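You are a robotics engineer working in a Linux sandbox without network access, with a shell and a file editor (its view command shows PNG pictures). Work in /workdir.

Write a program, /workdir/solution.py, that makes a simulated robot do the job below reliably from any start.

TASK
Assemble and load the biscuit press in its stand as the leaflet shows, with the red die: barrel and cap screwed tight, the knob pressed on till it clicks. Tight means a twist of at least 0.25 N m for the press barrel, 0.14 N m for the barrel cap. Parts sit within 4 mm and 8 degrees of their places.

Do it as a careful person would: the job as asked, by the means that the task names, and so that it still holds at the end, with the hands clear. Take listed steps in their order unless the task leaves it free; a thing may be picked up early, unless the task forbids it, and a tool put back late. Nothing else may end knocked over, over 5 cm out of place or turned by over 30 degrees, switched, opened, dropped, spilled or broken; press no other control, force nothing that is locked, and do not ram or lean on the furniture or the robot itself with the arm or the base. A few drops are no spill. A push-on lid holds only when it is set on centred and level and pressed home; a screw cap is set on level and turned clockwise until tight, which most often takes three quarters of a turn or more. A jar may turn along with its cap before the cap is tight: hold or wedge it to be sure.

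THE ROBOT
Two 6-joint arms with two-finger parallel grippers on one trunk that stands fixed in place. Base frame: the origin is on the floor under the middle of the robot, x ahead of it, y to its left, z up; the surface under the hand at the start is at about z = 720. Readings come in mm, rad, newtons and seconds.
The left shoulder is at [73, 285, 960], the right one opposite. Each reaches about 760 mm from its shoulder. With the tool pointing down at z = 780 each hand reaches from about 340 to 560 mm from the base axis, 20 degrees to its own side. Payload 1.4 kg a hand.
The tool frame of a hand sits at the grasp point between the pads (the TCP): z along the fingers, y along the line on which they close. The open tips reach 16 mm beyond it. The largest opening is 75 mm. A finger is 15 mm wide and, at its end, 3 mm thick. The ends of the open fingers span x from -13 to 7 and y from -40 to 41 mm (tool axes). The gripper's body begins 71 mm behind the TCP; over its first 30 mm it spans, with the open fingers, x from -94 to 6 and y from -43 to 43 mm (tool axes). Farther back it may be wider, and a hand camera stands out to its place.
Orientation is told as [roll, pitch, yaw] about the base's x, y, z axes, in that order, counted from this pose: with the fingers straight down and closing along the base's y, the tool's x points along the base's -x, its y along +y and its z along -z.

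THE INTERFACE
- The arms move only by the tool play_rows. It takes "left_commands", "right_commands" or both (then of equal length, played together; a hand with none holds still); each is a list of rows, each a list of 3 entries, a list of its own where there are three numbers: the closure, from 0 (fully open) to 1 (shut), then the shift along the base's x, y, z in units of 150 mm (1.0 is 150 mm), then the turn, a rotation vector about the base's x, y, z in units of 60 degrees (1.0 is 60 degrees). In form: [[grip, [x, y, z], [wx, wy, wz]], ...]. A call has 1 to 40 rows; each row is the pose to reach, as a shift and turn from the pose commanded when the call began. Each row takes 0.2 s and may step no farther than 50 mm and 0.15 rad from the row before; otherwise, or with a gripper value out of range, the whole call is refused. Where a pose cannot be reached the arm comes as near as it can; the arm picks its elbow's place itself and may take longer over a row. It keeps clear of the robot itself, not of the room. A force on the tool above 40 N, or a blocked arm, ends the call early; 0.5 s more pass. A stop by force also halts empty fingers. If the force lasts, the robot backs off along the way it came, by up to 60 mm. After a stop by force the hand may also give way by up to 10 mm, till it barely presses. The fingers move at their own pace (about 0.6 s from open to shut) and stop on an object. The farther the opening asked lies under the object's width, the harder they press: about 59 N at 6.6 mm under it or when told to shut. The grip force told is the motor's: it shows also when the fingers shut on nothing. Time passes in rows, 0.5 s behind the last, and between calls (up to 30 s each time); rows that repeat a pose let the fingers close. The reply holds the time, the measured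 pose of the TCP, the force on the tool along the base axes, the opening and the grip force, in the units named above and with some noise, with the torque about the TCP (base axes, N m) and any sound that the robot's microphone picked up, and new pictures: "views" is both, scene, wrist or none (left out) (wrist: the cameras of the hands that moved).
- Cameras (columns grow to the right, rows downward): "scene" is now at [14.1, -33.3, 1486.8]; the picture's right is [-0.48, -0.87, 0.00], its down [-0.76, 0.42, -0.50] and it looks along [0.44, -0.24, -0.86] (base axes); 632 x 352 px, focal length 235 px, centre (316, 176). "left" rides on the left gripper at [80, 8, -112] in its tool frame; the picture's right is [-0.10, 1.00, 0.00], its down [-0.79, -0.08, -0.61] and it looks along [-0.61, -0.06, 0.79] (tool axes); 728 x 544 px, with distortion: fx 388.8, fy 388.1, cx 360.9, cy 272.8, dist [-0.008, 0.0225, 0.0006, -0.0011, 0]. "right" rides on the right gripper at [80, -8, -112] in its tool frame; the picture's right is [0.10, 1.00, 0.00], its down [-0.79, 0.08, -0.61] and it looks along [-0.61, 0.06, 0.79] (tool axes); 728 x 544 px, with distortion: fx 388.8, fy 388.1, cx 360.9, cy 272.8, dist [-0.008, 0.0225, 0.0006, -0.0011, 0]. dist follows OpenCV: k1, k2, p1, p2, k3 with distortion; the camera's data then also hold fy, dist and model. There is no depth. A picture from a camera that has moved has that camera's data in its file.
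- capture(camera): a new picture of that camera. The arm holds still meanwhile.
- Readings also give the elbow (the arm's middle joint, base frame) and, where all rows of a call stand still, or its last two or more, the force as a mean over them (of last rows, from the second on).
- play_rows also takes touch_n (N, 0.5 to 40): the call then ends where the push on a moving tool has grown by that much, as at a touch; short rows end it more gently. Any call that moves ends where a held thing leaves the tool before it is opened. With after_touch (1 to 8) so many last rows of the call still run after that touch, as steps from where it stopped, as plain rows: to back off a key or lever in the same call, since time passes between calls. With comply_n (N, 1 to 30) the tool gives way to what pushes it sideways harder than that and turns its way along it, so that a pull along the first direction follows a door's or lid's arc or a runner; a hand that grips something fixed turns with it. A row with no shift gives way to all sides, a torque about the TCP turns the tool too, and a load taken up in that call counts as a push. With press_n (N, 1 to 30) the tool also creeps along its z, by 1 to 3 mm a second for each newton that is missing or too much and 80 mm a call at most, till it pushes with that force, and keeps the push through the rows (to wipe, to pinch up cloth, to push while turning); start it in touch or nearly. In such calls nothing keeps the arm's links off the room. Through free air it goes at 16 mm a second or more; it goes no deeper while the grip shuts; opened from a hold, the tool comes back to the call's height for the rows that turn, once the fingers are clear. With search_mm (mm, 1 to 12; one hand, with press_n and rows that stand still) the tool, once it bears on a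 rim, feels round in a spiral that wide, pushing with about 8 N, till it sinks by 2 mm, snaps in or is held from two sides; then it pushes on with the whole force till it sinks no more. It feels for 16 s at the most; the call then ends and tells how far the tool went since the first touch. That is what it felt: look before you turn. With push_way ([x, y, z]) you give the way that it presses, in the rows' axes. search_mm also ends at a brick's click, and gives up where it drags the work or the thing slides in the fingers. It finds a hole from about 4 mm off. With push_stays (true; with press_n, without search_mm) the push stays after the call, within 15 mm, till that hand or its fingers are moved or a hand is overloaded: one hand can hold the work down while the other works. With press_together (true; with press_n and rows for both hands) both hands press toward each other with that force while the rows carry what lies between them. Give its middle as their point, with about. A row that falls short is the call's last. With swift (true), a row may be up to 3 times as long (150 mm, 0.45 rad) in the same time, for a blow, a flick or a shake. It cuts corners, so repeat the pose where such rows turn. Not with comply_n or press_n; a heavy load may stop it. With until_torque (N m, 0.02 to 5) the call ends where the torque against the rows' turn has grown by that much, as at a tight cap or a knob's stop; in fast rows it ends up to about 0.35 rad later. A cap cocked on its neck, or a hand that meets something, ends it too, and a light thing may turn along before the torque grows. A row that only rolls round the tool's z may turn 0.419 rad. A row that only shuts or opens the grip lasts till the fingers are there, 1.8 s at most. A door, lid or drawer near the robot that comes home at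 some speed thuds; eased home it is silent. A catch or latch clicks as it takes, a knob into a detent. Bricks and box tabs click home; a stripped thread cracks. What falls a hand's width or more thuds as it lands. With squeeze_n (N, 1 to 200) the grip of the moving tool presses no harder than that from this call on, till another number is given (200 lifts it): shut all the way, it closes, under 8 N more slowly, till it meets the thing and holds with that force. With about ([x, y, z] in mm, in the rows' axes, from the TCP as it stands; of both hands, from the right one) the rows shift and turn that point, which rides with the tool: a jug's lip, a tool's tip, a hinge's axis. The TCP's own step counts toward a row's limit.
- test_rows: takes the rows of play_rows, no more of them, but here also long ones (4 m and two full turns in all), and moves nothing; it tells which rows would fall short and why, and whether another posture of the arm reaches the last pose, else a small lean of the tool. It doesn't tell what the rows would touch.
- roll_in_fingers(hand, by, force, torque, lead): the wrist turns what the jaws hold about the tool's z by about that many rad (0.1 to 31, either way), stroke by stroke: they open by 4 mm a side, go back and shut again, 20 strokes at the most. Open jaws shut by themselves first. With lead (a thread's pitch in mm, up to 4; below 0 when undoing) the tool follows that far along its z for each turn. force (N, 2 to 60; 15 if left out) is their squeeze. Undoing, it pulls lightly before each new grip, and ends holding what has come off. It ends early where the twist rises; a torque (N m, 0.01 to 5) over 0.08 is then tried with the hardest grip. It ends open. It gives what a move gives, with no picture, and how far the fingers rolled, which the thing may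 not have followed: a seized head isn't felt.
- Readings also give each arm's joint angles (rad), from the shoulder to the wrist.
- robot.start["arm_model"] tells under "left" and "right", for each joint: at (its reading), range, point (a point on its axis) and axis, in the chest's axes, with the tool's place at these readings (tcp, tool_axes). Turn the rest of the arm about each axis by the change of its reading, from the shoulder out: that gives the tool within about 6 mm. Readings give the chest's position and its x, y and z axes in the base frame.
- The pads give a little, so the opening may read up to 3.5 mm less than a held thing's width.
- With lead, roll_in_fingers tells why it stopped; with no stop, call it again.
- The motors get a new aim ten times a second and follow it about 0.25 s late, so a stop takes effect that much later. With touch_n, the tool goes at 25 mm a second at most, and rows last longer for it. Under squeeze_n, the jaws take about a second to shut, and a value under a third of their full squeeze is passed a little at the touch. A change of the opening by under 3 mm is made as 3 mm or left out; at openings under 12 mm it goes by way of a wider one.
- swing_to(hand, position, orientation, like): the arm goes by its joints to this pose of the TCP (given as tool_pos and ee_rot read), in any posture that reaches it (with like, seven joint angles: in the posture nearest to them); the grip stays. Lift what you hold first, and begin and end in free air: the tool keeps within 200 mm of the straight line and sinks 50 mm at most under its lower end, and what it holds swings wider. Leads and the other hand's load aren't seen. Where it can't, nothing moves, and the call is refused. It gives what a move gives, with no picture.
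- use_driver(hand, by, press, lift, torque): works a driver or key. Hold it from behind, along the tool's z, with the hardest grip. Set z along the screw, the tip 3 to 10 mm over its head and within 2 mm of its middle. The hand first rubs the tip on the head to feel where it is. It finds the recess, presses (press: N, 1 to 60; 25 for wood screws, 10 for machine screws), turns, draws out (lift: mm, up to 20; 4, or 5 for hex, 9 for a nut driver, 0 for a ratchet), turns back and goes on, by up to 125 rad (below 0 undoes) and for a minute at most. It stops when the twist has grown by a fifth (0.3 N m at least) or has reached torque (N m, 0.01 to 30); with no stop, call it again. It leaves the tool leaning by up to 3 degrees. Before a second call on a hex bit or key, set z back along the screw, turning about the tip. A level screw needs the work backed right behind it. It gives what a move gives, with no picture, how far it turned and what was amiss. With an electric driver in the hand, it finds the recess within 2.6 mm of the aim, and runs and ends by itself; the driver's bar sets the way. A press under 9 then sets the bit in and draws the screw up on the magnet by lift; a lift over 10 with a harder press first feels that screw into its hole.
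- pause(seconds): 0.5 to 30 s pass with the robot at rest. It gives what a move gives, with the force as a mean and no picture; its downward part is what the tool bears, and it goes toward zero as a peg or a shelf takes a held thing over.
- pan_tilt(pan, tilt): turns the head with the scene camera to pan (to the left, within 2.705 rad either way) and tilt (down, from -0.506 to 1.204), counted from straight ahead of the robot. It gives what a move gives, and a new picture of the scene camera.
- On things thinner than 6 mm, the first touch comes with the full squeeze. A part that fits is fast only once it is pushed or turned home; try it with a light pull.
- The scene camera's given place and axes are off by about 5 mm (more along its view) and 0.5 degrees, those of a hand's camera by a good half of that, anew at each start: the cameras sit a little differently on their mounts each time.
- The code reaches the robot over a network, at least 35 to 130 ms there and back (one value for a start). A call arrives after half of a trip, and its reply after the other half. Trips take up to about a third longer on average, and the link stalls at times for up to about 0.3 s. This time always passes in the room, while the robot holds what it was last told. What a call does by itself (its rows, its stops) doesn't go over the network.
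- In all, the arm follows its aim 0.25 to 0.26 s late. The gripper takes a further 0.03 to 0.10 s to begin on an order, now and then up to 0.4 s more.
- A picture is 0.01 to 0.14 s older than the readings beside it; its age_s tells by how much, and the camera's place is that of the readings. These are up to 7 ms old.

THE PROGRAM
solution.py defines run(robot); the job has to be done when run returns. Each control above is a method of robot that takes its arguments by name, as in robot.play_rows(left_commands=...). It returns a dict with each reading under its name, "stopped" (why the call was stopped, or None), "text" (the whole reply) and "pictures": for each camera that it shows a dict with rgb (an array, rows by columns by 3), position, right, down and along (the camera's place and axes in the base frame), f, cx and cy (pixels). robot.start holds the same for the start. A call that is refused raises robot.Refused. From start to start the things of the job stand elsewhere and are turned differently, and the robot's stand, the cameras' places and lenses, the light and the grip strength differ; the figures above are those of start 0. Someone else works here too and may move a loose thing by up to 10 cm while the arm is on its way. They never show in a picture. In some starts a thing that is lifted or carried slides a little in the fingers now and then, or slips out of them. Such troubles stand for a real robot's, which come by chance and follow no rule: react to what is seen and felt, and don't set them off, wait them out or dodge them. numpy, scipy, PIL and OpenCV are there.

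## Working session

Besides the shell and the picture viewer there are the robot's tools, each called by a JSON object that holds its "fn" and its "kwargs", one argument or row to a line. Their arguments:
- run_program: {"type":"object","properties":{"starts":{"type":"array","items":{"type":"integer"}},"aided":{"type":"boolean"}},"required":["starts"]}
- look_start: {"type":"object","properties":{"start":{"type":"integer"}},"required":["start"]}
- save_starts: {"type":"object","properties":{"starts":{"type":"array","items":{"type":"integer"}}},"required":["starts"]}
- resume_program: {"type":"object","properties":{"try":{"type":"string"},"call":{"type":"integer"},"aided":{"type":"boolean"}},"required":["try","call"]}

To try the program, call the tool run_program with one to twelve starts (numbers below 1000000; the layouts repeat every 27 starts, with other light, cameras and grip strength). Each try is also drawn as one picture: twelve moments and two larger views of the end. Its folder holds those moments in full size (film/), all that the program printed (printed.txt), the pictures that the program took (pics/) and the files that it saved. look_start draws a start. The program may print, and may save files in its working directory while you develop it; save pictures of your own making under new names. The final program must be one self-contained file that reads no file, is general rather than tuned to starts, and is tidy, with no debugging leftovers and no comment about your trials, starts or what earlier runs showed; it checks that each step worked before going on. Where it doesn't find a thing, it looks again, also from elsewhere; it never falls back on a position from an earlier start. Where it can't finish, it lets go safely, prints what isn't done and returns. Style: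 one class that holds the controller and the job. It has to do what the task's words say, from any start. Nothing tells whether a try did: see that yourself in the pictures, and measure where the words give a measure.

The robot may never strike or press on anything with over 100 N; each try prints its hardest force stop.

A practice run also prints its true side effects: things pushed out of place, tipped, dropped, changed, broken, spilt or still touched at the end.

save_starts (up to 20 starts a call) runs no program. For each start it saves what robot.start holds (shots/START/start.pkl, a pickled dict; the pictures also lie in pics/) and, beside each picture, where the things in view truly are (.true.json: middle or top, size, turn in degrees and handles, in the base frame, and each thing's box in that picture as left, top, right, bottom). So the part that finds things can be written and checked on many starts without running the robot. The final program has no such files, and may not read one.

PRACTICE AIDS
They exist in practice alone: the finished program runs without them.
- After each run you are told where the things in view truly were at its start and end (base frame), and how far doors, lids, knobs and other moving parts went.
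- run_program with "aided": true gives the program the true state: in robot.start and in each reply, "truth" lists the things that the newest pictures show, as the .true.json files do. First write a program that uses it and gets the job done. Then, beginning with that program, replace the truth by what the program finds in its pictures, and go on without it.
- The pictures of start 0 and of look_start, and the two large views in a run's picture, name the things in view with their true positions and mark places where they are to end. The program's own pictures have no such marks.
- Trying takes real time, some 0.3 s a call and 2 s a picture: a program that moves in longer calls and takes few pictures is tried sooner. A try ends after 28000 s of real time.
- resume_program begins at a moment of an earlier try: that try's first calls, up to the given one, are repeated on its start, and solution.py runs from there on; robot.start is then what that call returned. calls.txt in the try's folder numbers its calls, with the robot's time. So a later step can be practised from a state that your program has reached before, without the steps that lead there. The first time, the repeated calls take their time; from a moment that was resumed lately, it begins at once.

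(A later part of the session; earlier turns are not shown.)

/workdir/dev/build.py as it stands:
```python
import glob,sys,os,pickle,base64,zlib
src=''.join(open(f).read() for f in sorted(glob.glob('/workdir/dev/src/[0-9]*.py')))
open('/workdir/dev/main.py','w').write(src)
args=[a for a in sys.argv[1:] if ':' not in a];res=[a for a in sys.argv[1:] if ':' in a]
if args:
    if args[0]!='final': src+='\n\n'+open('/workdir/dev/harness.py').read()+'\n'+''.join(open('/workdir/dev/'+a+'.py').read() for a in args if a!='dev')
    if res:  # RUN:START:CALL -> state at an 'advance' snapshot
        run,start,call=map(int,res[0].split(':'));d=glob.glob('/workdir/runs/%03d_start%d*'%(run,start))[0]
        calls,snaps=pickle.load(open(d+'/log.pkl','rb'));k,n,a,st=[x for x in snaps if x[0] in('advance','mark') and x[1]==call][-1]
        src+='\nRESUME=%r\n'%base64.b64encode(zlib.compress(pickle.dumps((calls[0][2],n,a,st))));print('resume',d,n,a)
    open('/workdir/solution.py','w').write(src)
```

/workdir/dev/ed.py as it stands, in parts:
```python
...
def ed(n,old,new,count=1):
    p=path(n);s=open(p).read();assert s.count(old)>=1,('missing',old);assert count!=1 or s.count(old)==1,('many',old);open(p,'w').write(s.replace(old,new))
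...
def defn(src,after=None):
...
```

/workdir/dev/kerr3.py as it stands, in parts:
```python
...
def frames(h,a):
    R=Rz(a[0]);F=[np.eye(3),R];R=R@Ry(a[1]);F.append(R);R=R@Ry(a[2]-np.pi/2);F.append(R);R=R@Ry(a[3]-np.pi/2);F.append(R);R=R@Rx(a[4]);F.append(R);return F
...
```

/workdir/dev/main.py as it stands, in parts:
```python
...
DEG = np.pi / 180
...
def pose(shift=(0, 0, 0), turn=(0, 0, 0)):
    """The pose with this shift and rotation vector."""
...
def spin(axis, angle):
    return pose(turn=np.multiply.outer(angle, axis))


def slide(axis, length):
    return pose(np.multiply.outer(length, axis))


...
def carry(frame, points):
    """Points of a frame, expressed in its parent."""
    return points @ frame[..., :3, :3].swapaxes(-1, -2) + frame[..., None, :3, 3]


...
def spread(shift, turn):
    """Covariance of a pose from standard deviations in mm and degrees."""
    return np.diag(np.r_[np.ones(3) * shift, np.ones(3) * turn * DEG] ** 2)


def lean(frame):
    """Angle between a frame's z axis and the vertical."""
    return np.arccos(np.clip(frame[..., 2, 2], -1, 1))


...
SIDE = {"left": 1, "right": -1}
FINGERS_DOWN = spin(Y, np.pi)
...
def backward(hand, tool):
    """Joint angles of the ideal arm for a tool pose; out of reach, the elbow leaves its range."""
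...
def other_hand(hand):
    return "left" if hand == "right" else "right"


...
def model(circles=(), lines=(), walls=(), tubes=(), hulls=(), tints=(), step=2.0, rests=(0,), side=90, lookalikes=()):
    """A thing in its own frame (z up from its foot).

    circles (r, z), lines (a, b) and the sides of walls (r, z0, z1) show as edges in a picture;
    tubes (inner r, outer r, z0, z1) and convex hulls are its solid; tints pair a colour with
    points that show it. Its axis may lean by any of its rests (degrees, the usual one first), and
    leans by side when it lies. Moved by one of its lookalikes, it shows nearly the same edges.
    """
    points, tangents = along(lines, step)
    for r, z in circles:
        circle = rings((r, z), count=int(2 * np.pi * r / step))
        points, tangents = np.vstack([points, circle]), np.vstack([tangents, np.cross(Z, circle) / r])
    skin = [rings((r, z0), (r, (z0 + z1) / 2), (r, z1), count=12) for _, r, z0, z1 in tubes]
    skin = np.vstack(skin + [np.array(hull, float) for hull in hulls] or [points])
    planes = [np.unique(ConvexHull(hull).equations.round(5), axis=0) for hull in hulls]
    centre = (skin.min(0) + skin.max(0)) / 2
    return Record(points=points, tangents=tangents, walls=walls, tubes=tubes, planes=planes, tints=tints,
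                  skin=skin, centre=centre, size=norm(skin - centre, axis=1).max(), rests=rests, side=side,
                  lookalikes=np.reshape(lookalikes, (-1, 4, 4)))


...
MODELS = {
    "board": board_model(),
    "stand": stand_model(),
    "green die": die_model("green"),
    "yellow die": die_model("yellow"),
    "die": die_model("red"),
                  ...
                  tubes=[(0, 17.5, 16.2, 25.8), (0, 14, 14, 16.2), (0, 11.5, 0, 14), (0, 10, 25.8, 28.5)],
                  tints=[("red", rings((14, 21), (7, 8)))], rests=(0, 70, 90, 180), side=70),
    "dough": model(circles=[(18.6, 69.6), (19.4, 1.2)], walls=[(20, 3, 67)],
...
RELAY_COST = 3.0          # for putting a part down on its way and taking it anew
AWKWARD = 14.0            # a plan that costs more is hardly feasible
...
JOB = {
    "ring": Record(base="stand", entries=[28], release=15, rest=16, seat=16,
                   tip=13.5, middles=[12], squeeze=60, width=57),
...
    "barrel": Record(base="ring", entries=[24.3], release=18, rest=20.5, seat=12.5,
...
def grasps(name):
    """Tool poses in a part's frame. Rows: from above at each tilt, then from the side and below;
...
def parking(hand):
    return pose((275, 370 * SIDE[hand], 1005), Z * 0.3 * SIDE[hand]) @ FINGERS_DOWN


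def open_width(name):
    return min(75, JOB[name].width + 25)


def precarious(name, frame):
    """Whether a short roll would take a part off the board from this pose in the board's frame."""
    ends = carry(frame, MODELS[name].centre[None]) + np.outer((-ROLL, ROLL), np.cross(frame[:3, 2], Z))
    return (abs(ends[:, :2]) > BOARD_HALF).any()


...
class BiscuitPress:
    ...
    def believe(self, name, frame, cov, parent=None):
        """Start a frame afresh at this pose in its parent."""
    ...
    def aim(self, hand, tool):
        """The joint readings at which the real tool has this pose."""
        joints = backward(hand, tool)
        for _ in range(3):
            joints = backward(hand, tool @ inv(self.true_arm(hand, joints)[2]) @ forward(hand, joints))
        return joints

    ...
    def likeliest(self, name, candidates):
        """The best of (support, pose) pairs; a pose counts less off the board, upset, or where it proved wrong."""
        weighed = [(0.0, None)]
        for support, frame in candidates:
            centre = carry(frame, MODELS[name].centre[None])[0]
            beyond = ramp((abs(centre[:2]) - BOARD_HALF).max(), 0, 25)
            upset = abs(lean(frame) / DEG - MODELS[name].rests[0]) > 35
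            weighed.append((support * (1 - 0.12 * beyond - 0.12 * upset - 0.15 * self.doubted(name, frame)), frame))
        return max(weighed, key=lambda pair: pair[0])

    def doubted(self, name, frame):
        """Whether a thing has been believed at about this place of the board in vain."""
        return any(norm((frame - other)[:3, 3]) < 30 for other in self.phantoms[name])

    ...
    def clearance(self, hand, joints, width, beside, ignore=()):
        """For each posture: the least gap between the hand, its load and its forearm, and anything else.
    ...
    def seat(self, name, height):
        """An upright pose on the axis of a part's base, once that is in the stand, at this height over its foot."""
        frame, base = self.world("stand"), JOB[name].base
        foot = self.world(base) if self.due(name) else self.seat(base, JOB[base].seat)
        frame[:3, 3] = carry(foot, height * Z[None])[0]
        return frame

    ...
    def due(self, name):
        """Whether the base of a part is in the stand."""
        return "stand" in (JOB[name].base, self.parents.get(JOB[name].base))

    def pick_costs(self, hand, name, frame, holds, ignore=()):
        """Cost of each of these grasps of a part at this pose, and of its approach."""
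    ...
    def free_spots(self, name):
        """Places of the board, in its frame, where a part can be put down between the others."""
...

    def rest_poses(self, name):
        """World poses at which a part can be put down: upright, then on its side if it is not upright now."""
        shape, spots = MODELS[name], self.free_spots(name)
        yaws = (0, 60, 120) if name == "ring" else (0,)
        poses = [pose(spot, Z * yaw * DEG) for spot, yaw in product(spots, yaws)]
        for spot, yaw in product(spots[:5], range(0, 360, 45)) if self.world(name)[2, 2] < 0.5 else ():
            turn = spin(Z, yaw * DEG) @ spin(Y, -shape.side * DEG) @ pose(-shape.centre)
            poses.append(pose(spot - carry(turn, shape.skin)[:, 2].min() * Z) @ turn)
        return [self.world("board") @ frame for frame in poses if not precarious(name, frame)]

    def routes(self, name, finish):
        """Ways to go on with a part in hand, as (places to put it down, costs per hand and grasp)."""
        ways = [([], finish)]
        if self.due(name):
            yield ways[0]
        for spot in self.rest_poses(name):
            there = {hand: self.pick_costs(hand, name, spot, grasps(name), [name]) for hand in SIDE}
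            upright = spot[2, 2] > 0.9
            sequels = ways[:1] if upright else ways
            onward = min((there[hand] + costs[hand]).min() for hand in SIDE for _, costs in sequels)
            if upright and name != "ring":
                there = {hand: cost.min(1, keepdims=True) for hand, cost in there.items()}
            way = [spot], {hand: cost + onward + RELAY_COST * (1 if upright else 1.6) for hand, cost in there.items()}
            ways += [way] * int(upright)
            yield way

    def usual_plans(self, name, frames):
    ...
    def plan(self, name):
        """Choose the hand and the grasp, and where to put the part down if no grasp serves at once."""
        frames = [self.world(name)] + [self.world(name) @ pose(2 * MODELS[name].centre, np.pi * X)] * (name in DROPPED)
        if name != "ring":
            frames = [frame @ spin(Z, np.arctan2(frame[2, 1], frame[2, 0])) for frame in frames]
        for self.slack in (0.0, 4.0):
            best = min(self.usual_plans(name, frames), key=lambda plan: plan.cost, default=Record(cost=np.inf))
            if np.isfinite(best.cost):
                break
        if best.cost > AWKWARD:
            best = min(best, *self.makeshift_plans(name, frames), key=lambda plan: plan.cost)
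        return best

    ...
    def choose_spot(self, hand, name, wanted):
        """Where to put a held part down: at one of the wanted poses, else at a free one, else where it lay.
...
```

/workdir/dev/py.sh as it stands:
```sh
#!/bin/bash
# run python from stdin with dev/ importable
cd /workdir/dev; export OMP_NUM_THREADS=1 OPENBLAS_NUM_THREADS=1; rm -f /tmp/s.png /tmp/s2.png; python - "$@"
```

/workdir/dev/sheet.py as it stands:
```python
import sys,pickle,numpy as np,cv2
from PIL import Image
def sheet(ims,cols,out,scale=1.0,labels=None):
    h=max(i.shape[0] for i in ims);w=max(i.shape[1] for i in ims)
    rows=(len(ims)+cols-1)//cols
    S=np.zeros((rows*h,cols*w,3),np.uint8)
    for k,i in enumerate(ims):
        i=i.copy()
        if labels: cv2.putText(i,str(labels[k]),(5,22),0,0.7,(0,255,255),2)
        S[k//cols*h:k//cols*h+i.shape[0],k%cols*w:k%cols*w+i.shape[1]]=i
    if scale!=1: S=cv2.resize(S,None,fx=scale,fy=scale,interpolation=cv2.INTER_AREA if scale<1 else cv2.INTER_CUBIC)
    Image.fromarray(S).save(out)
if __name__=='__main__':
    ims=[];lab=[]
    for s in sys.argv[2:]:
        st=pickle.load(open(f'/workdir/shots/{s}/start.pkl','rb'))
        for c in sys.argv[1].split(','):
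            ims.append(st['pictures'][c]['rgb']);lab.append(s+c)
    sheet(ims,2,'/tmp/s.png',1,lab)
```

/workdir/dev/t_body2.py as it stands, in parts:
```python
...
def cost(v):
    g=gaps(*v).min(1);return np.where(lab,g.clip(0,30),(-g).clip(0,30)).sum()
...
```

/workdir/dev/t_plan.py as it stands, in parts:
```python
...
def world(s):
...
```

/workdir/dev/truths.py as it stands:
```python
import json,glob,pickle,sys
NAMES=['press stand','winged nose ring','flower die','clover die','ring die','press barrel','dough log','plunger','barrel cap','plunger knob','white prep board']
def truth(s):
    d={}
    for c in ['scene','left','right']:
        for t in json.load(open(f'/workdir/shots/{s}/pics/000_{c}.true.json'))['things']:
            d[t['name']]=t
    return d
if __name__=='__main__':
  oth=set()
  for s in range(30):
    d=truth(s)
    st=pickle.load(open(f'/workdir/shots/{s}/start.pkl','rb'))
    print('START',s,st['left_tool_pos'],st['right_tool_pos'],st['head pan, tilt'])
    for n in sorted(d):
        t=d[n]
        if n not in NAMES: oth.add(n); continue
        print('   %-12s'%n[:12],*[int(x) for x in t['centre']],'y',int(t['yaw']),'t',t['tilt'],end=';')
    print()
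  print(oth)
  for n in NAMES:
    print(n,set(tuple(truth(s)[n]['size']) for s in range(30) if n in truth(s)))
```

```bash
cd /workdir; grep -n "JOB = \|^def \|^[A-Z_, ]* = " dev/src/3_vision.py dev/src/4_filter.py | head -80; sed -n '/^# -* the job\|^JOB = \|^def part/,/^class /p' dev/src/3_vision.py dev/src/4_filter.py | head -150
```

```text
dev/src/3_vision.py:4:def ramp(values, low, high):
dev/src/3_vision.py:8:def smooth(rgb):
dev/src/3_vision.py:12:def gradients(view):
dev/src/3_vision.py:17:def make_view(picture):
dev/src/3_vision.py:35:def camera_pose(picture):
dev/src/3_vision.py:40:def project(view, points):
dev/src/3_vision.py:50:def sample(image, pixels):
dev/src/3_vision.py:55:def cover(view, free, points):
dev/src/3_vision.py:63:def flow(view, blur):
dev/src/3_vision.py:73:def edges(shape, eye):
dev/src/3_vision.py:85:def concealed(points, others):
dev/src/3_vision.py:94:def sight(view, shape, frame, others):
dev/src/3_vision.py:106:def image_normals(view, frame, points, tangents):
dev/src/3_vision.py:112:def thin(points, tangents, most):
dev/src/3_vision.py:117:def colour_votes(view, shape, frames, middle, free, others=()):
dev/src/3_vision.py:134:def edge_votes(view, frames, middle, points, tangents, field, free):
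dev/src/3_vision.py:142:def pixel_slopes(view, frame, points, normals):
dev/src/3_vision.py:150:def anneal(view, shape, guess, cov, others):
dev/src/3_vision.py:175:def edge_offsets(contrast, pixels, normals, reach):
dev/src/3_vision.py:189:def refine(view, shape, frame, guess, cov, others):
dev/src/3_vision.py:215:def fit(view, shape, guess, cov, others=()):
dev/src/3_vision.py:221:def in_view(view, point, margin=90):
dev/src/3_vision.py:227:def shows(view, name):
dev/src/3_vision.py:232:def shortlist(shape, views, masks, groups, tile=120.0, count=8):
dev/src/3_vision.py:263:def grid(*axes):
dev/src/4_filter.py:4:LINK_DOUBT = [spread(2, 0.35 + 1.1 * axis) for axis in JOINT_AXES]
dev/src/4_filter.py:5:GOOD_SUPPORT = 0.35       # share of a model's edges that a picture must show to confirm a pose
dev/src/4_filter.py:6:FOUND_SUPPORT = 0.40      # the same for a thing that is searched for
dev/src/4_filter.py:7:SURE_SUPPORT = 0.55       # the same where one or two pictures have to do
dev/src/4_filter.py:8:SIGHT_LINE = np.array([-0.36, 0, 0.93])     # from a hand's camera past its fingertips
dev/src/4_filter.py:9:FLOOR_BONUS = 10.0        # well-known flat surfaces may be approached this much closer
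dev/src/4_filter.py:10:PAD = np.array([-1.0, 0, 11])               # the spot of the finger pads that meets a part's axis
dev/src/4_filter.py:11:TIP = np.array([-1.0, 0, 16])
dev/src/4_filter.py:12:TIP_CORNERS = np.array([(5.5, 16.0), (-8.2, 15.0)]) - PAD[::2]
dev/src/4_filter.py:13:TOP_TILTS = np.arange(-60, 76, 7.5) * DEG
dev/src/4_filter.py:14:SIDE_TILTS = np.array([-135, -112, -90, -75, -60, -45, 45, 60, 75, 90, 112, 135, 180]) * DEG
dev/src/4_filter.py:15:GRASP_TURNS = np.arange(0, 360, 15) * DEG
dev/src/4_filter.py:16:BACK_OFF = 60.0
dev/src/4_filter.py:17:HOVER = 30.0
dev/src/4_filter.py:18:STROKE_STEP = 5 * DEG
dev/src/4_filter.py:19:RELAY_COST = 3.0          # for putting a part down on its way and taking it anew
dev/src/4_filter.py:20:AWKWARD = 14.0            # a plan that costs more is hardly feasible
dev/src/4_filter.py:21:LEEWAY = np.r_[4, 0, 5, np.array([15, 4, 15]) * DEG]        # how far off a makeshift grasp may be
dev/src/4_filter.py:22:ATTEMPTS = 30
dev/src/4_filter.py:23:PITCH = 3.0
dev/src/4_filter.py:24:ROLL = 48.0               # how far the lying barrel may roll by itself
dev/src/4_filter.py:25:RAISED = 86.5             # height of the plunger in the barrel while the knob is pressed on
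dev/src/4_filter.py:26:BRACE_PAD = np.array([-1.0, 0, 13])         # the spot of the pads that meets its rod meanwhile
dev/src/4_filter.py:27:BRACE_REACH = 740.0                         # from the shoulder
dev/src/4_filter.py:28:BRACE_TILTS = np.array([85, 81]) * DEG
dev/src/4_filter.py:29:RUN_UP = 8.0                                # before the fingertips meet what they push
dev/src/4_filter.py:30:LONGEST_PUSH = 140.0
dev/src/4_filter.py:31:JUMP = 30.0                                 # how far a pushed thing may lurch once the soft arm has freed it
dev/src/4_filter.py:32:PECKS = np.vstack([np.zeros((3, 3)), rings((1.0, 0), count=6)[[0, 3, 1, 4, 2, 5]], rings((2.0, 0), count=6)])
dev/src/4_filter.py:33:DIE_PLAY = 2.5                              # how far off centre the die can be in the mouth of the ring
dev/src/4_filter.py:34:DIE_DEPTH = 22.0                            # let go any higher, it could tip on the rim and jam
dev/src/4_filter.py:35:RUBS = (1.5, 2.5, 3.5)                      # radii of the circles in which a part feels for an opening
dev/src/4_filter.py:36:SHAKE = np.array([0.4, 0.7, -0.6, 0.6, 0.6, 0.6]) * DEG
dev/src/4_filter.py:37:SHAKE_FADE = np.array([1, -0.85, 0.7, -0.6, 0.5, -0.4, 0.3, -0.2, 0])
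dev/src/4_filter.py:43:JOB = {
dev/src/4_filter.py:59:TIGHT = {"barrel": 0.25, "cap": 0.14}       # N m
dev/src/4_filter.py:60:TWIST_MARGIN = 0.22                         # N m, for the joints' friction in the readings
dev/src/4_filter.py:61:DROPPED = ("die", "dough")                  # the same either way up, and let go above their places
dev/src/4_filter.py:64:def grasps(name):
dev/src/4_filter.py:74:def cheapest(hand, frame, holds, costs, spots):
dev/src/4_filter.py:80:def parking(hand):
dev/src/4_filter.py:84:def open_width(name):
dev/src/4_filter.py:88:def precarious(name, frame):
dev/src/4_filter.py:94:def grip_doubt(frame, shift, turn):
JOB = {
    "ring": Record(base="stand", entries=[28], release=15, rest=16, seat=16,
                   tip=13.5, middles=[12], squeeze=60, width=57),
    "die": Record(base="ring", entries=[24.3], release=19, rest=5, seat=5,
                  tip=5, middles=[4.5], squeeze=20, width=46.5),
    "barrel": Record(base="ring", entries=[24.3], release=18, rest=20.5, seat=12.5,
                     tip=48, middles=[60, 30, 88], squeeze=60, width=52),
    "dough": Record(base="barrel", entries=[100], release=46, rest=0, seat=0,
                    tip=60, middles=[35], squeeze=3, width=36),
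    "plunger": Record(base="barrel", entries=[100], release=70, rest=70, seat=70,
                      tip=46, middles=[40], squeeze=40, width=9),
    "cap": Record(base="barrel", entries=[120, 100], release=93, rest=95.5, seat=88,
                  tip=4, middles=[9.5], squeeze=40, width=57),
    "knob": Record(base="plunger", entries=[66.3], release=55, rest=54, seat=54,
                   tip=13, middles=[20], squeeze=60, width=34.5),
}
TIGHT = {"barrel": 0.25, "cap": 0.14}       # N m
TWIST_MARGIN = 0.22                         # N m, for the joints' friction in the readings
DROPPED = ("die", "dough")                  # the same either way up, and let go above their places


def grasps(name):
    """Tool poses in a part's frame. Rows: from above at each tilt, then from the side and below;
    columns: turns about the part's axis."""
    part = JOB[name]
    drops = (np.c_[np.sin(TOP_TILTS), np.cos(TOP_TILTS)] @ TIP_CORNERS.T).max(1)
    tilts, heights = np.vstack([np.c_[TOP_TILTS, part.tip + drops], grid(SIDE_TILTS, part.middles)]).T
    tilted = slide(Z, heights) @ spin(Y, -tilts) @ FINGERS_DOWN @ pose(-PAD)
    return spin(Z, GRASP_TURNS) @ tilted[:, None]


def cheapest(hand, frame, holds, costs, spots):
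    """The plan that takes a part at this pose with the cheapest of these grasps."""
    grasp = holds.reshape(-1, 4, 4)[costs.argmin()].copy()
    return Record(hand=hand, frame=frame, grasp=grasp, cost=costs.min(), spots=spots)


def parking(hand):
    return pose((275, 370 * SIDE[hand], 1005), Z * 0.3 * SIDE[hand]) @ FINGERS_DOWN


def open_width(name):
    return min(75, JOB[name].width + 25)


def precarious(name, frame):
    """Whether a short roll would take a part off the board from this pose in the board's frame."""
    ends = carry(frame, MODELS[name].centre[None]) + np.outer((-ROLL, ROLL), np.cross(frame[:3, 2], Z))
    return (abs(ends[:, :2]) > BOARD_HALF).any()


def grip_doubt(frame, shift, turn):
    """Covariance of a part at this pose in the tool: it can slide and turn between the pads."""
    local = adjoint(inv(frame) @ pose(PAD))
    own = spread(0.01, (0.01, 0.01, 0.5 * turn))
    return local @ spread((shift, 0.4, shift), (0.6, turn, 0.6)) @ local.T + own


class BiscuitPress:
```

```bash
cd /workdir; cat dev/rl.py; cat dev/lg.sh
```

```text
"load harness logs"
import sys,pickle,glob,time,copy;sys.path.insert(0,'/workdir/dev')
from main import *
from PIL import Image
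from truths import truth
from sheet import sheet
np.set_printoptions(precision=1,suppress=True,linewidth=220)
TN={'stand':'press stand','ring':'winged nose ring','die':'flower die','green die':'clover die','yellow die':'ring die','barrel':'press barrel','dough':'dough log','plunger':'plunger','cap':'barrel cap','knob':'plunger knob','board':'white prep board'}
def dirs(n,s='*'): return sorted(glob.glob(f'/workdir/runs/{int(n):03d}_start{s}'),key=lambda d:int(d.split('start')[-1]))
class Run:
    def __init__(s,d,start=None):
        if start is not None: d=dirs(d,start)[0]
        s.d=d;s.start=int(d.split('start')[-1].split('_')[0]);s.calls,s.snaps=pickle.load(open(d+'/log.pkl','rb'))
        s.files=sorted((f for f in glob.glob(d+'/pics/*.png') if not f.split('/')[-1].startswith('000')),key=lambda f:int(f.split('/')[-1].split('_')[0]))
        s.pn={};k=0
        for i,c in enumerate(s.calls):
            for cam in (c[2]['pictures'] if i else ()): s.pn[i,cam]=s.files[k];assert s.files[k].endswith(cam+'.png');k+=1
    def pic(s,n,cam): return {**s.calls[n][2]['pictures'][cam],'rgb':np.array(Image.open(s.pn[n,cam]).convert('RGB'))}
    def bot(s,n,kind='study'):
        k,n,a,st=[x for x in s.snaps if x[0]==kind and x[1]==n][0];b=BiscuitPress.__new__(BiscuitPress);b.__dict__.update(copy.deepcopy(st));b.reply=s.calls[n][2];b.views=[];b.__dict__.setdefault('phantoms',{n:[] for n in MODELS});return b,a
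    def looks(s): return [(x[1],x[2][0]) for x in s.snaps if x[0]=='study']
    def restudy(s,n):
        b,(h,f)=s.bot(n);v=b.study(h,s.pic(n,h),f);return b,v
def overlay(b,v,rgb,names=None,crop=None):
    im=(255*(rgb/255.)**0.8).astype(np.uint8);eye=b.world('board')@v.eye
    for n in names or b.things():
        p,_=sight(v,MODELS[n],inv(eye)@b.world(n),b.occluders(v.camera,n));r=v.seen.get(n)
        for u in project(v,carry(inv(eye)@b.world(n),p))[::1]: cv2.circle(im,tuple((u*16).round().astype(int)),10,(0,220,0) if r is None or r.good else (255,0,255),-1,cv2.LINE_AA,4)
    return np.ascontiguousarray(im[::-1,::-1])
def show(run,ns,cols=2,over=True,scale=1.0):
    ims=[]
    for n in ns:
        b,(h,eye)=run.bot(n,'studied');b0,v=run.restudy(n);v.eye=eye;rgb=run.pic(n,h)['rgb']
        ims.append(overlay(b,v,rgb) if over else np.ascontiguousarray(rgb[::-1,::-1]))
    sheet(ims,cols,'/tmp/s.png',scale,ns)
def terr(b,s,n):
    T=truth(s%27);B=T['white prep board'];Bp=pose([*B['centre'][:2],730],Z*B['yaw']*DEG)
    f=inv(b.world('board'))@b.world(n);sk=carry(f,MODELS[n].skin);c=carry(f,MODELS[n].centre[None])[0]
    return c-carry(inv(Bp),np.array([T[TN[n]]['centre']]))[0],lean(f)/DEG-T[TN[n]]['tilt']
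#!/bin/bash
# lg.sh run start [from-pattern] [to-pattern]
f=$(ls -d /workdir/runs/$(printf %03d $1)_start$2/out.txt | tail -1)
awk -v a="${3:-advance ring}" -v b="${4:-^end }" '$0~a{f=1} f&&$0~b{exit} f' $f | grep -v '^  File\|^    [a-z].*[(=]\|^ *[~^]' | grep -v "${X:-touch_n.*| $\|settle}" | sed -E 's/ (green|yellow|board):[0-9.]+\/[0-9]+//g; s/; the commanded pose is now the measured one//; s/stopped in row/STOP row/' | cut -c1-${W:-260}
```

```bash
cd /workdir/dev; ./py.sh <<'E'
import glob,numpy as np
from PIL import Image
from sheet import sheet
fs=sorted(glob.glob('/workdir/runs/049_start117/pics/*.png'))
n=lambda f:int(f.split('/')[-1][:3])
sel=[f for f in fs if n(f) in (658,665,698,706,714,716)]
sheet([np.array(Image.open(f).convert('RGB'))[::-1,::-1][100:500,130:600] for f in sel],3,'/tmp/s.png',1.1,[f.split('/')[-1][:5] for f in sel])
E
cat x_tamp.py
```

```text
def tips(b, hand): return (carry(b.world(hand), TIP[None])[0] - b.seat('die', 0)[:3, 3]).round(1)
def body(b):
    b.adrift |= set(SIDE); b.lift('left', 30)
    for hand in SIDE: b.park(hand)
    b.find_board()
    views = [b.look_at('left', b.world('stand')[:3, 3], 300, roll, fingers=True) for roll in (0.6, -0.6)] + b.sweep('left')
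    for n in ('barrel', 'knob', 'dough'): b.find(n, list(filter(None, views)))
    b.look_at('left', b.world('stand')[:3, 3], 260, 0.3)
    log('ring', b.check_seat('left', 'ring', 16)); b.believe('ring', pose((0, 0, 16)), spread(0.5, 0.5), 'stand')
    p = b.plan_tamp(); hand = p.hand; log(brief(p), brief(p.grasp))
    b.opening[hand] = 0
    b.travel(hand, b.seat('die', DIE_TOP + 40) @ p.grasp); b.look(hand); log(tru(b.reply, 'stand', 'ring', 'die'))
    at = lambda way, r, z: slide(way, r) @ b.seat('die', z) @ p.grasp
    for ang, r in ((342, 22), (342, 20), (342, 18), (342, 12)):
        way = spin(Z, ang * DEG)[:3, 0]
        b.glide(hand, at(way, r, 41), 10); b.settle(hand, at(way, r, 41), TIP, 1.0, 3); t0 = tips(b, hand)
        b.glide(hand, at(way, r, 24), 3); log('stroke', ang, r, t0, tips(b, hand), b.reply[hand + '_wrist_force'], tru(b.reply, 'stand', 'ring', 'die'))
        for f in (4, 10, 18):
            if tips(b, hand)[2] > 26: b.bear(hand, at(way, r, 24), f); log('stroke bear', tips(b, hand), b.reply[hand + '_wrist_force'], tru(b.reply, 'die'))
        b.glide(hand, at(way, r, 41), 10); log('   up', tru(b.reply, 'die'))
    b.lift(hand, BACK_OFF); b.grip(hand, 75)
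    log('seat', b.check_seat(hand, 'die', 5), b.in_place('die'), tru(b.reply, 'stand', 'ring', 'die'))
_run = run
def run(robot):
    for h in SIDE: robot.start['pictures'][h] = robot.capture(camera=h)['pictures'][h]
    _run(robot)
```

View /tmp/s.png

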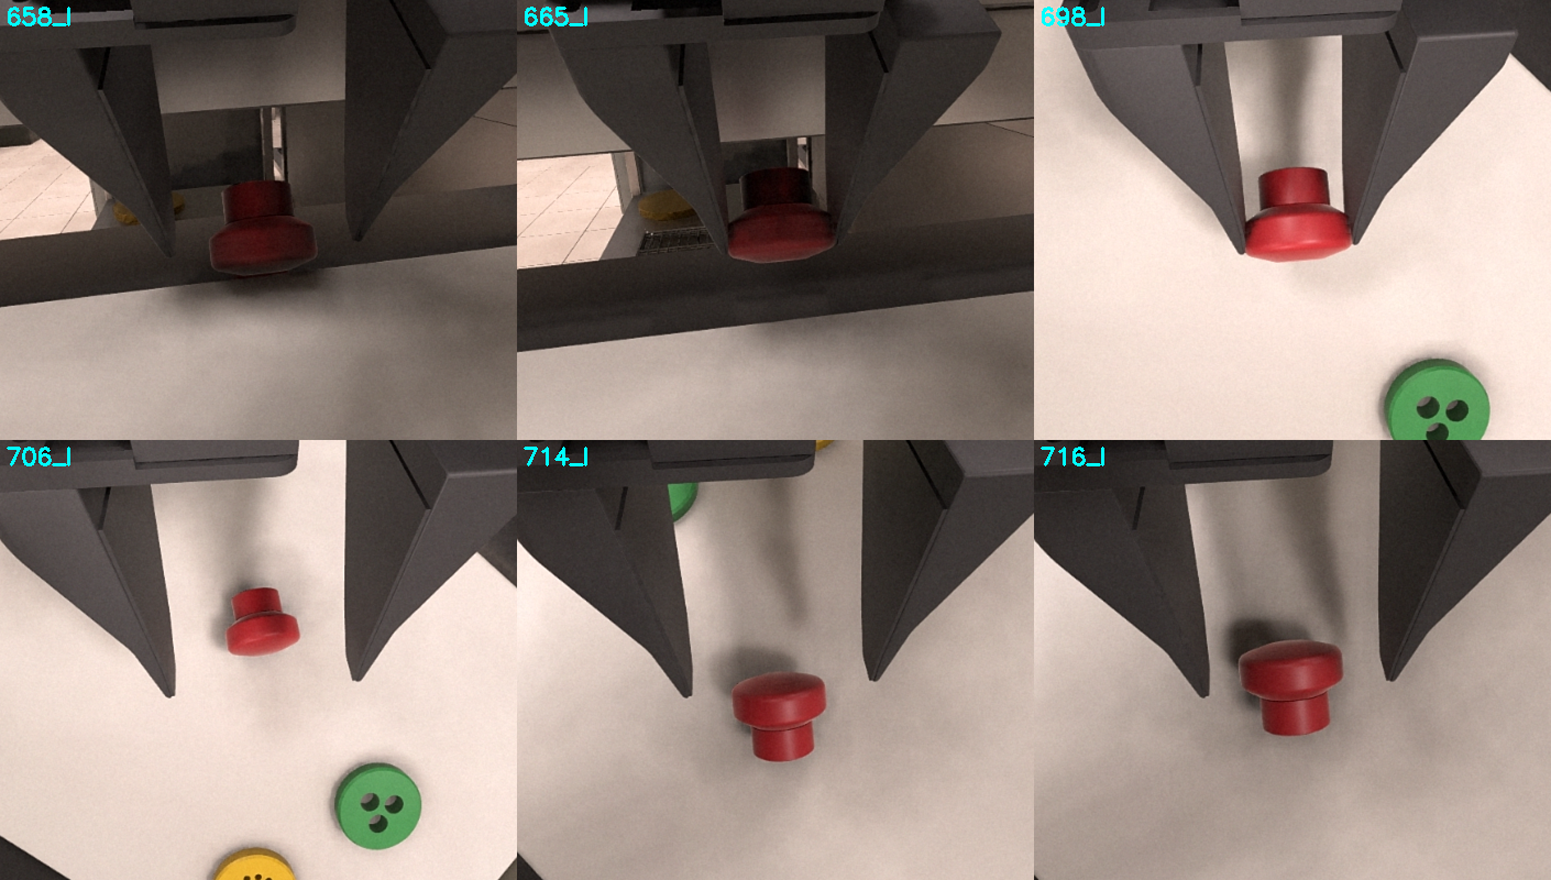

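```bash
cd /workdir/dev; cat > t_flip.py <<'E'
from t_plan import *
def setup(s,name,at,rest=180,yaw=0):
    b=world(s)
    for n in JOB:
        if n==name: break
        b.believe(n,inv(b.world('stand'))@b.seat(n,JOB[n].seat),spread(1,1),'stand')
    if name=='knob': b.frames['plunger']=slide(Z,16.5)@b.frames['plunger']
    sh=MODELS[name];turn=spin(Z,yaw*DEG)@spin(Y,rest*DEG)@pose(-sh.centre)
    if at is None: at=b.frames[name][:2,3]
    b.frames[name]=pose((*at,-carry(turn,sh.skin)[:,2].min()))@turn
    return b
def walk(b,name,steps=5):
    o=''
    for k in range(steps):
        p=b.plan(name)
        if not np.isfinite(p.cost): return o+' NONE'
        g=p.grasp;tool=p.frame@g
        o+=' | %s g%.0f w%.0f c%.1f%s'%(p.hand[0],np.arctan2(-g[2,0],-g[2,2])/DEG,lean(tool@FINGERS_DOWN)/DEG,p.cost,'s' if b.slack else '')
        if not p.spots: return o+' FIT'
        b.origin=p.frame;b.tried.append(tool);b.believe(name,inv(g),spread(1,1),p.hand)
        try: spot=b.choose_spot(p.hand,name,p.spots)
        except RuntimeError: return o+' NOROOM'
        t=spot@g;gap=b.clearance(p.hand,b.aim(p.hand,t[None]),open_width(name),(backward(other_hand(p.hand),parking(other_hand(p.hand))),75),[name])[0]
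        o+=' >%s%.0f w%.0f gap%.0f'%('M' if len(p.spots)>1 else '',lean(spot)/DEG,lean(t@FINGERS_DOWN)/DEG,gap)
        b.believe(name,inv(b.world('board'))@spot,spread(1,1),'board')
    return o+' ...'
if __name__=='__main__':
    for name in sys.argv[2].split(','):
        for s in eval(sys.argv[1]):
            t=time.time();b=setup(s,name,eval(sys.argv[4]) if len(sys.argv)>4 else None,int(sys.argv[3]) if len(sys.argv)>3 else 180)
            print(name,s,walk(b,name),'%.0fs'%(time.time()-t),flush=True)
E
export OMP_NUM_THREADS=1 OPENBLAS_NUM_THREADS=1; (timeout 560 python t_flip.py "[9,0,5,13]" knob > /tmp/a.txt 2>&1 &  timeout 560 python t_flip.py "[9,0,5,13]" cap,ring > /tmp/b.txt 2>&1; wait); cat /tmp/a.txt /tmp/b.txt
```

```text
knob 9  | r g-179 w1 c6.9s >M180 w1 gap18 | r g-180 w1 c6.7s >M180 w1 gap14 | r g-179 w1 c7.8s >M180 w1 gap17 | r g-135 w45 c8.8s >M86 w49 gap-2 | l g-52 w33 c7.2 FIT 85s
knob 0  | r g-180 w1 c6.5s >M180 w1 gap16 | r g180 w0 c6.8s >M180 w0 gap15 | r g179 w1 c7.2s >M180 w1 gap10 | r g179 w2 c6.9s >M180 w2 gap16 | r g-178 w3 c8.0s >M180 w3 gap16 ... 87s
knob 5  | r g179 w1 c6.6s >M180 w1 gap17 | r g180 w1 c6.4s >M180 w1 gap16 | r g-180 w1 c6.8s >M180 w1 gap17 | r g179 w2 c6.8s >M180 w2 gap14 | r g-180 w2 c6.9s >M180 w2 gap17 ... 95s
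knob 13  | r g-178 w3 c7.4s >M180 w3 gap14 | r g180 w2 c8.1s >M180 w2 gap8 | r g176 w5 c7.8s >M180 w5 gap15 | r g180 w1 c8.6s >M180 w1 gap8 | r g-177 w4 c8.3s >M180 w4 gap9 ... 92s
cap 9  | r g179 w2 c7.0s >M180 w2 gap14 | r g-180 w0 c7.8s >M180 w0 gap15 | r g178 w2 c8.7s >M180 w2 gap11 | r g-134 w46 c9.5s >M90 w46 gap10 | r g-52 w37 c4.5 FIT 65s
cap 0  | r g-136 w44 c8.6s >M90 w47 gap12 | l g-45 w45 c4.7 FIT 19s
cap 5  | l g179 w1 c7.4 >M180 w1 gap11 | r g180 w1 c7.5 >M180 w1 gap12 | l g180 w1 c7.7 >M180 w1 gap9 | r g-179 w2 c7.6 >M180 w2 gap14 | l g178 w2 c7.9 >M180 w2 gap11 ... 58s
cap 13  | l g-135 w45 c8.7 >M90 w45 gap24 | l g-52 w38 c4.5 FIT 9s
ring 9  | l g179 w1 c6.9s >M180 w1 gap19 | l g-179 w2 c7.8 >M180 w2 gap14 | r g179 w3 c7.2s >M180 w3 gap18 | l g-180 w0 c7.3s >M98 w82 gap-2 | l g112 w14 c11.6 >90 w32 gap32 ... 100s
ring 0  | l g-135 w45 c13.7 >90 w46 gap14 | r g-45 w49 c6.1 FIT 15s
ring 5  | l g-135 w45 c13.6 >90 w51 gap17 | l g38 w53 c4.5 FIT 9s
ring 13  | l g-135 w45 c12.3 >90 w46 gap30 | r g-37 w53 c4.9 FIT 8s
```

```bash
cd /workdir/dev; export OMP_NUM_THREADS=1 OPENBLAS_NUM_THREADS=1; cp main.py /tmp/main_old.py; mkdir -p /tmp/old; cp main.py rl.py t_plan.py truths.py sheet.py /tmp/old/; sed -i "s#sys.path.insert(0,'/workdir/dev')#pass#" /tmp/old/rl.py; (cd /tmp/old; nohup python t_plan.py "range(27)" > /tmp/plan_old.txt 2>&1 &) ; ./py.sh <<'E'
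from ed import *
defn('''
    def rest_poses(self, name):
        """World poses at which a part can be put down: upright, on its side, upside down; no worse than it is now."""
        shape, spots, now = MODELS[name], self.free_spots(name), upset(self.world(name))
        yaws = (0, 60, 120) if name == "ring" else (0,)
        poses = [pose(spot, Z * yaw * DEG) for spot, yaw in product(spots, yaws)]
        for tilt, turns in ((shape.side, range(0, 360, 45)), (180, yaws))[:now]:
            for spot, yaw in product(spots[:5], turns):
                turn = spin(Z, yaw * DEG) @ spin(Y, -tilt * DEG) @ pose(-shape.centre)
                poses.append(pose(spot - carry(turn, shape.skin)[:, 2].min() * Z) @ turn)
        return [self.world("board") @ frame for frame in poses if not precarious(name, frame)]
''')
defn('''
    def routes(self, name, finish):
        """Ways to go on with a part in hand, as (places to put it down, costs per hand and grasp)."""
        ways = [(-1, finish)]
        if self.due(name):
            yield [], finish
        for spot in self.rest_poses(name):
            there = {hand: self.pick_costs(hand, name, spot, grasps(name), [name]) for hand in SIDE}
            sequels = [costs for stage, costs in ways if stage < upset(spot)]
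            onward = min((there[hand] + costs[hand]).min() for hand in SIDE for costs in sequels)
            onward += RELAY_COST * (1.6 if upset(spot) else 1)
            if name != "ring":
                there = {hand: cost.min(1, keepdims=True) for hand, cost in there.items()}
            ways.append((upset(spot), {hand: cost + onward for hand, cost in there.items()}))
            yield [spot], ways[-1][1]
''')
ed(7,"        if best.cost > AWKWARD:\n","        if best.cost > AWKWARD + TURNOVER_COST * (upset(self.world(name)) == 2):\n")
ed(4,'AWKWARD = 14.0 ','TURNOVER_COST = 12.0      # for bringing a part that is upside down onto its side\nAWKWARD = 14.0 ')
ed(2,'rests=(0, 70, 90, 180), side=70)','rests=(0, 70, 90, 180), side=95)')
ed(2,"leans by side when it lies. Moved","is laid down leaning by side. Moved")
defn('''
def upset(frame):
    """0 for a pose that is about upright, 1 on its side and 2 upside down."""
    return int(frame[2, 2] < 0.5) + int(frame[2, 2] < -0.5)
''',after='lean')
ed(5,"            upset = abs(lean(frame) / DEG - MODELS[name].rests[0]) > 35\n            weighed.append((support * (1 - 0.12 * beyond - 0.12 * upset - 0.15 * self.doubted(name, frame)), frame))",
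     "            unusual = abs(lean(frame) / DEG - MODELS[name].rests[0]) > 35\n            weighed.append((support * (1 - 0.12 * beyond - 0.12 * unusual - 0.15 * self.doubted(name, frame)), frame))")
E
python build.py; timeout 560 python t_flip.py "[9,0,5,13]" knob,cap
```

```text
knob 9  | r g-135 w45 c15.2 >95 w41 gap11 | r g-60 w35 c5.8 FIT 12s
knob 0  | r g-135 w45 c13.6 >95 w42 gap9 | r g-60 w35 c5.1 FIT 7s
knob 5  | l g-135 w45 c13.5 >95 w41 gap16 | r g-60 w35 c5.1 FIT 7s
knob 13  | r g-135 w45 c16.4 >95 w42 gap9 | l g-60 w35 c6.2 FIT 13s
cap 9  | r g-180 w0 c19.2 >180 w0 gap12 | l g-135 w45 c12.6 >90 w47 gap7 | r g-37 w52 c4.4 FIT 11s
cap 0  | r g-135 w45 c14.3 >90 w47 gap7 | r g-45 w45 c4.5 FIT 5s
cap 5  | l g-135 w45 c12.0 >90 w47 gap7 | r g-60 w30 c4.5 FIT 6s
cap 13  | l g-135 w45 c12.0 >90 w47 gap7 | r g-45 w45 c4.5 FIT 5s
```

```bash
cd /workdir/dev; export OMP_NUM_THREADS=1 OPENBLAS_NUM_THREADS=1; (nohup python t_plan.py "range(27)" > /tmp/plan_new.txt 2>&1 &); sleep 420; cat /tmp/plan_old.txt; wc -l /tmp/plan_new.txt
```

```text
0 13s ri: r8/2.1 | di: r15/1.9 | ba: r112/9.9>L l45/3.2 [r8:195] | do: r15/1.6 | pl: r15/1.2 | ca: r-52/4.4 [r8:195] | kn: {r15/0.4+1.2} r15/2.5
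1 15s sec: l/7.4>U142 | ri: l8/2.1 | di: l8/1.6 | ba: r8/1.4 [l8:195] | do: l15/1.6 | pl: r8/0.9 | ca: r-37/3.5 [r8:195] | kn: {l23/0.5+1.8} r8/2.9
2 14s ri: l23/3.1 | di: l23/2.3 | ba: l75/7.7 [l30:150] | do: l30/2.4 | pl: r60/5.1 | ca: l53/6.8 [l30:130] | kn: {l30/1.3+1.1} l53/7.8
3 6s ri: r8/2.1 | di: l23/2.3 | ba: r-60/3.9 [r8:195] | do: r8/1.4 | pl: r8/0.9 | ca: r8/1.7 [r8:195] | kn: {r15/0.5+1.0} r15/2.4
4 13s sec: l/6.6>U150 | ri: l8/2.1 | di: l45/4.6 | ba: r8/1.4 [l8:195] | do: r15/1.6 | pl: r-15/2.0 | ca: r8/1.7 [r8:195] | kn: {l23/0.5+1.6} r15/2.9
5 5s ri: r38/4.1 | di: l15/1.9 | ba: l-60/4.0 [l15:195] | do: r23/2.0 | pl: r23/1.6 | ca: l23/2.5 [r23:165] | kn: {r30/0.9+1.1} r23/3.1
6 5s ri: r38/3.6 | di: r38/4.4 | ba: r53/3.6 [r53:105] | do: r45/3.2 | pl: r45/2.9 | ca: r45/5.2 [r53:95] | kn: {r45/2.0+0.9} r45/5.3
7 14s sec: l/8.2>U220 | ri: l30/3.2 | di: l30/2.7 | ba: l38/2.7 [l45:110] | do: r53/3.7 | pl: r53/3.7 | ca: r53/6.8 [l45:100] | kn: {l45/1.7+1.1} l45/5.1
8 7s ri: l8/2.1 | di: r15/2.1 | ba: l-60/4.1 [l8:195] | do: l23/2.0 | pl: r15/1.2 | ca: r8/1.7 [l8:195] | kn: {r23/0.5+1.6} r15/2.9
9 15s ri: l8/2.1 | di: l8/1.6 | ba: l90/9.3>L r-37/3.8 [l8:195] | do: r8/1.3 | pl: r8/0.9 | ca: r0/1.7 [r8:195] | kn: {r15/0.4+1.4} r8/2.2
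10 38s sec: r/6.3>U266 | ri: l8/2.1 | di: l8/1.6 | ba: r8/1.4 [l8:195] | do: r-76/9.6>M r-45/7.1>U r8/1.5 | pl: r8/0.9 | ca: l30/2.9 [r8:195] | kn: {r15/0.4+1.5} r8/2.5
11 13s ri: l15/2.4 | di: r8/1.6 | ba: r-52/4.8 [r8:195] | do: r23/2.0 | pl: r15/1.2 | ca: r15/2.1 [r8:195] | kn: {r23/0.5+1.2} r23/3.0
12 13s sec: r/7.5>U275 | ri: r0/2.1 | di: r8/1.6 | ba: r8/1.4 [r8:195] | do: r8/1.3 | pl: r8/0.9 | ca: r30/2.4 [r8:195] | kn: {r15/0.5+1.1} r8/2.1
13 13s sec: l/10.1>L257 | ri: l8/2.1 | di: l8/1.6 | ba: r-37/3.8 [l8:195] | do: r8/1.3 | pl: r8/0.9 | ca: l23/2.5 [r7:195] | kn: {r15/0.4+1.2} r8/2.2
14 15s sec: r/6.6>U134 | ri: l38/3.7 | di: l8/1.6 | ba: l8/1.4 [l8:195] | do: l45/3.2 | pl: r45/2.9 | ca: r45/5.3 [l8:195] | kn: {l8/0.5+0.8} l23/2.7
15 8s ri: l8/2.1 | di: l15/4.7 | ba: l-60/4.0 [l7:195] | do: l15/1.6 | pl: r-37/3.4 | ca: r-15/3.5 [l8:195] | kn: {l15/0.5+1.3} l30/3.4
16 11s sec: l/7.3>U138 | ri: r23/2.9 | di: r23/2.3 | ba: r23/1.9 [r30:140] | do: r30/2.4 | pl: r30/2.1 | ca: r38/3.4 [r30:120] | kn: {r30/1.3+1.1} r30/3.3
17 32s sec: l/9.0>U164 | ri: l8/2.3 | di: l8/1.9 | ba: l30/2.3 [l15:195] | do: l132/14.8s4>M r-45/7.4>U l23/2.0 | pl: r45/2.9 | ca: l23/2.5 [l23:165] | kn: {l38/1.1+1.1} r45/5.3
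18 13s ri: l30/3.2 | di: l30/2.7 | ba: l90/8.7>L l45/3.3 [r8:195] | do: r23/2.0 | pl: r23/1.6 | ca: r23/2.5 [r15:195] | kn: {r23/0.7+1.2} r23/2.9
19 12s sec: l/7.7>U146 | ri: l8/2.1 | di: l8/1.6 | ba: l23/1.9 [l8:195] | do: l23/2.4 | pl: r75/7.7 | ca: r38/3.8 [l8:195] | kn: {l23/0.7+1.1} l38/4.3
20 11s sec: l/10.9>U259 | ri: r23/2.8 | di: r30/4.3 | ba: r23/2.1 [r30:145] | do: r30/2.4 | pl: r30/2.1 | ca: r30/2.9 [r30:125] | kn: {r30/1.5+1.1} r30/3.2
21 13s ri: l23/2.8 | di: l23/2.3 | ba: r68/7.1 [l38:135] | do: l38/2.8 | pl: r45/2.9 | ca: l30/2.9 [l38:125] | kn: {l45/1.3+1.2} r45/5.2
22 30s ri: l15/2.4 | di: l15/1.9 | ba: r-60/10.0 [l15:195] | do: l23/2.2 | pl: r38/2.8 | ca: l45/5.7 [l23:155] | kn: {l30/0.9+1.2} r57/16.5s4>M r45/5.3
23 18s sec: r/6.6>U161 | ri: r45/6.4 | di: l30/2.7 | ba: r8/1.4 [r8:195] | do: r15/1.6 | pl: r15/1.3 | ca: r15/2.1 [r8:195] | kn: {r23/0.7+1.1} r15/2.4
24 12s sec: l/6.6>U180 | ri: l23/2.8 | di: r8/1.6 | ba: r8/1.4 [r8:195] | do: r23/2.0 | pl: r23/1.6 | ca: r15/2.1 [r15:195] | kn: {r23/0.7+1.1} r23/2.9
25 126s ri: r15/3.0 | di: r45/5.0 | ba: l-37/7.3>U r23/1.9 [r23:160] | do: r30/2.4 | pl: r30/2.1 | ca: r30/2.9 [r30:140] | kn: {NONE} r-0/6.2s4>M r7/6.5s4>M r2/6.5s4>M r8/6.4s4>M
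26 13s sec: l/7.3>U153 | ri: r15/2.5 | di: r30/2.7 | ba: r23/1.9 [r23:145] | do: r30/2.4 | pl: r30/2.1 | ca: r23/2.8 [r30:135] | kn: {r45/1.3+1.1} r30/3.2
25 /tmp/plan_new.txt
```

```bash
cd /workdir/dev; sleep 100; diff <(sed -E 's/^([0-9]+) [0-9]+s/\1/' /tmp/plan_old.txt) <(sed -E 's/^([0-9]+) [0-9]+s/\1/' /tmp/plan_new.txt); grep -l "left the tool" ../runs/0[34]*/out.txt | while read f; do echo "$f: $(grep -a 'locate' $f | awk '{print $4}' | tr '\n' ' ')"; done
```

```text
../runs/033_start55/out.txt: barrel 
../runs/033_start68/out.txt: barrel 
../runs/034_start71/out.txt: dough dough dough knob 
../runs/034_start76/out.txt: barrel cap knob 
../runs/044_start76/out.txt: barrel barrel barrel barrel barrel 
```

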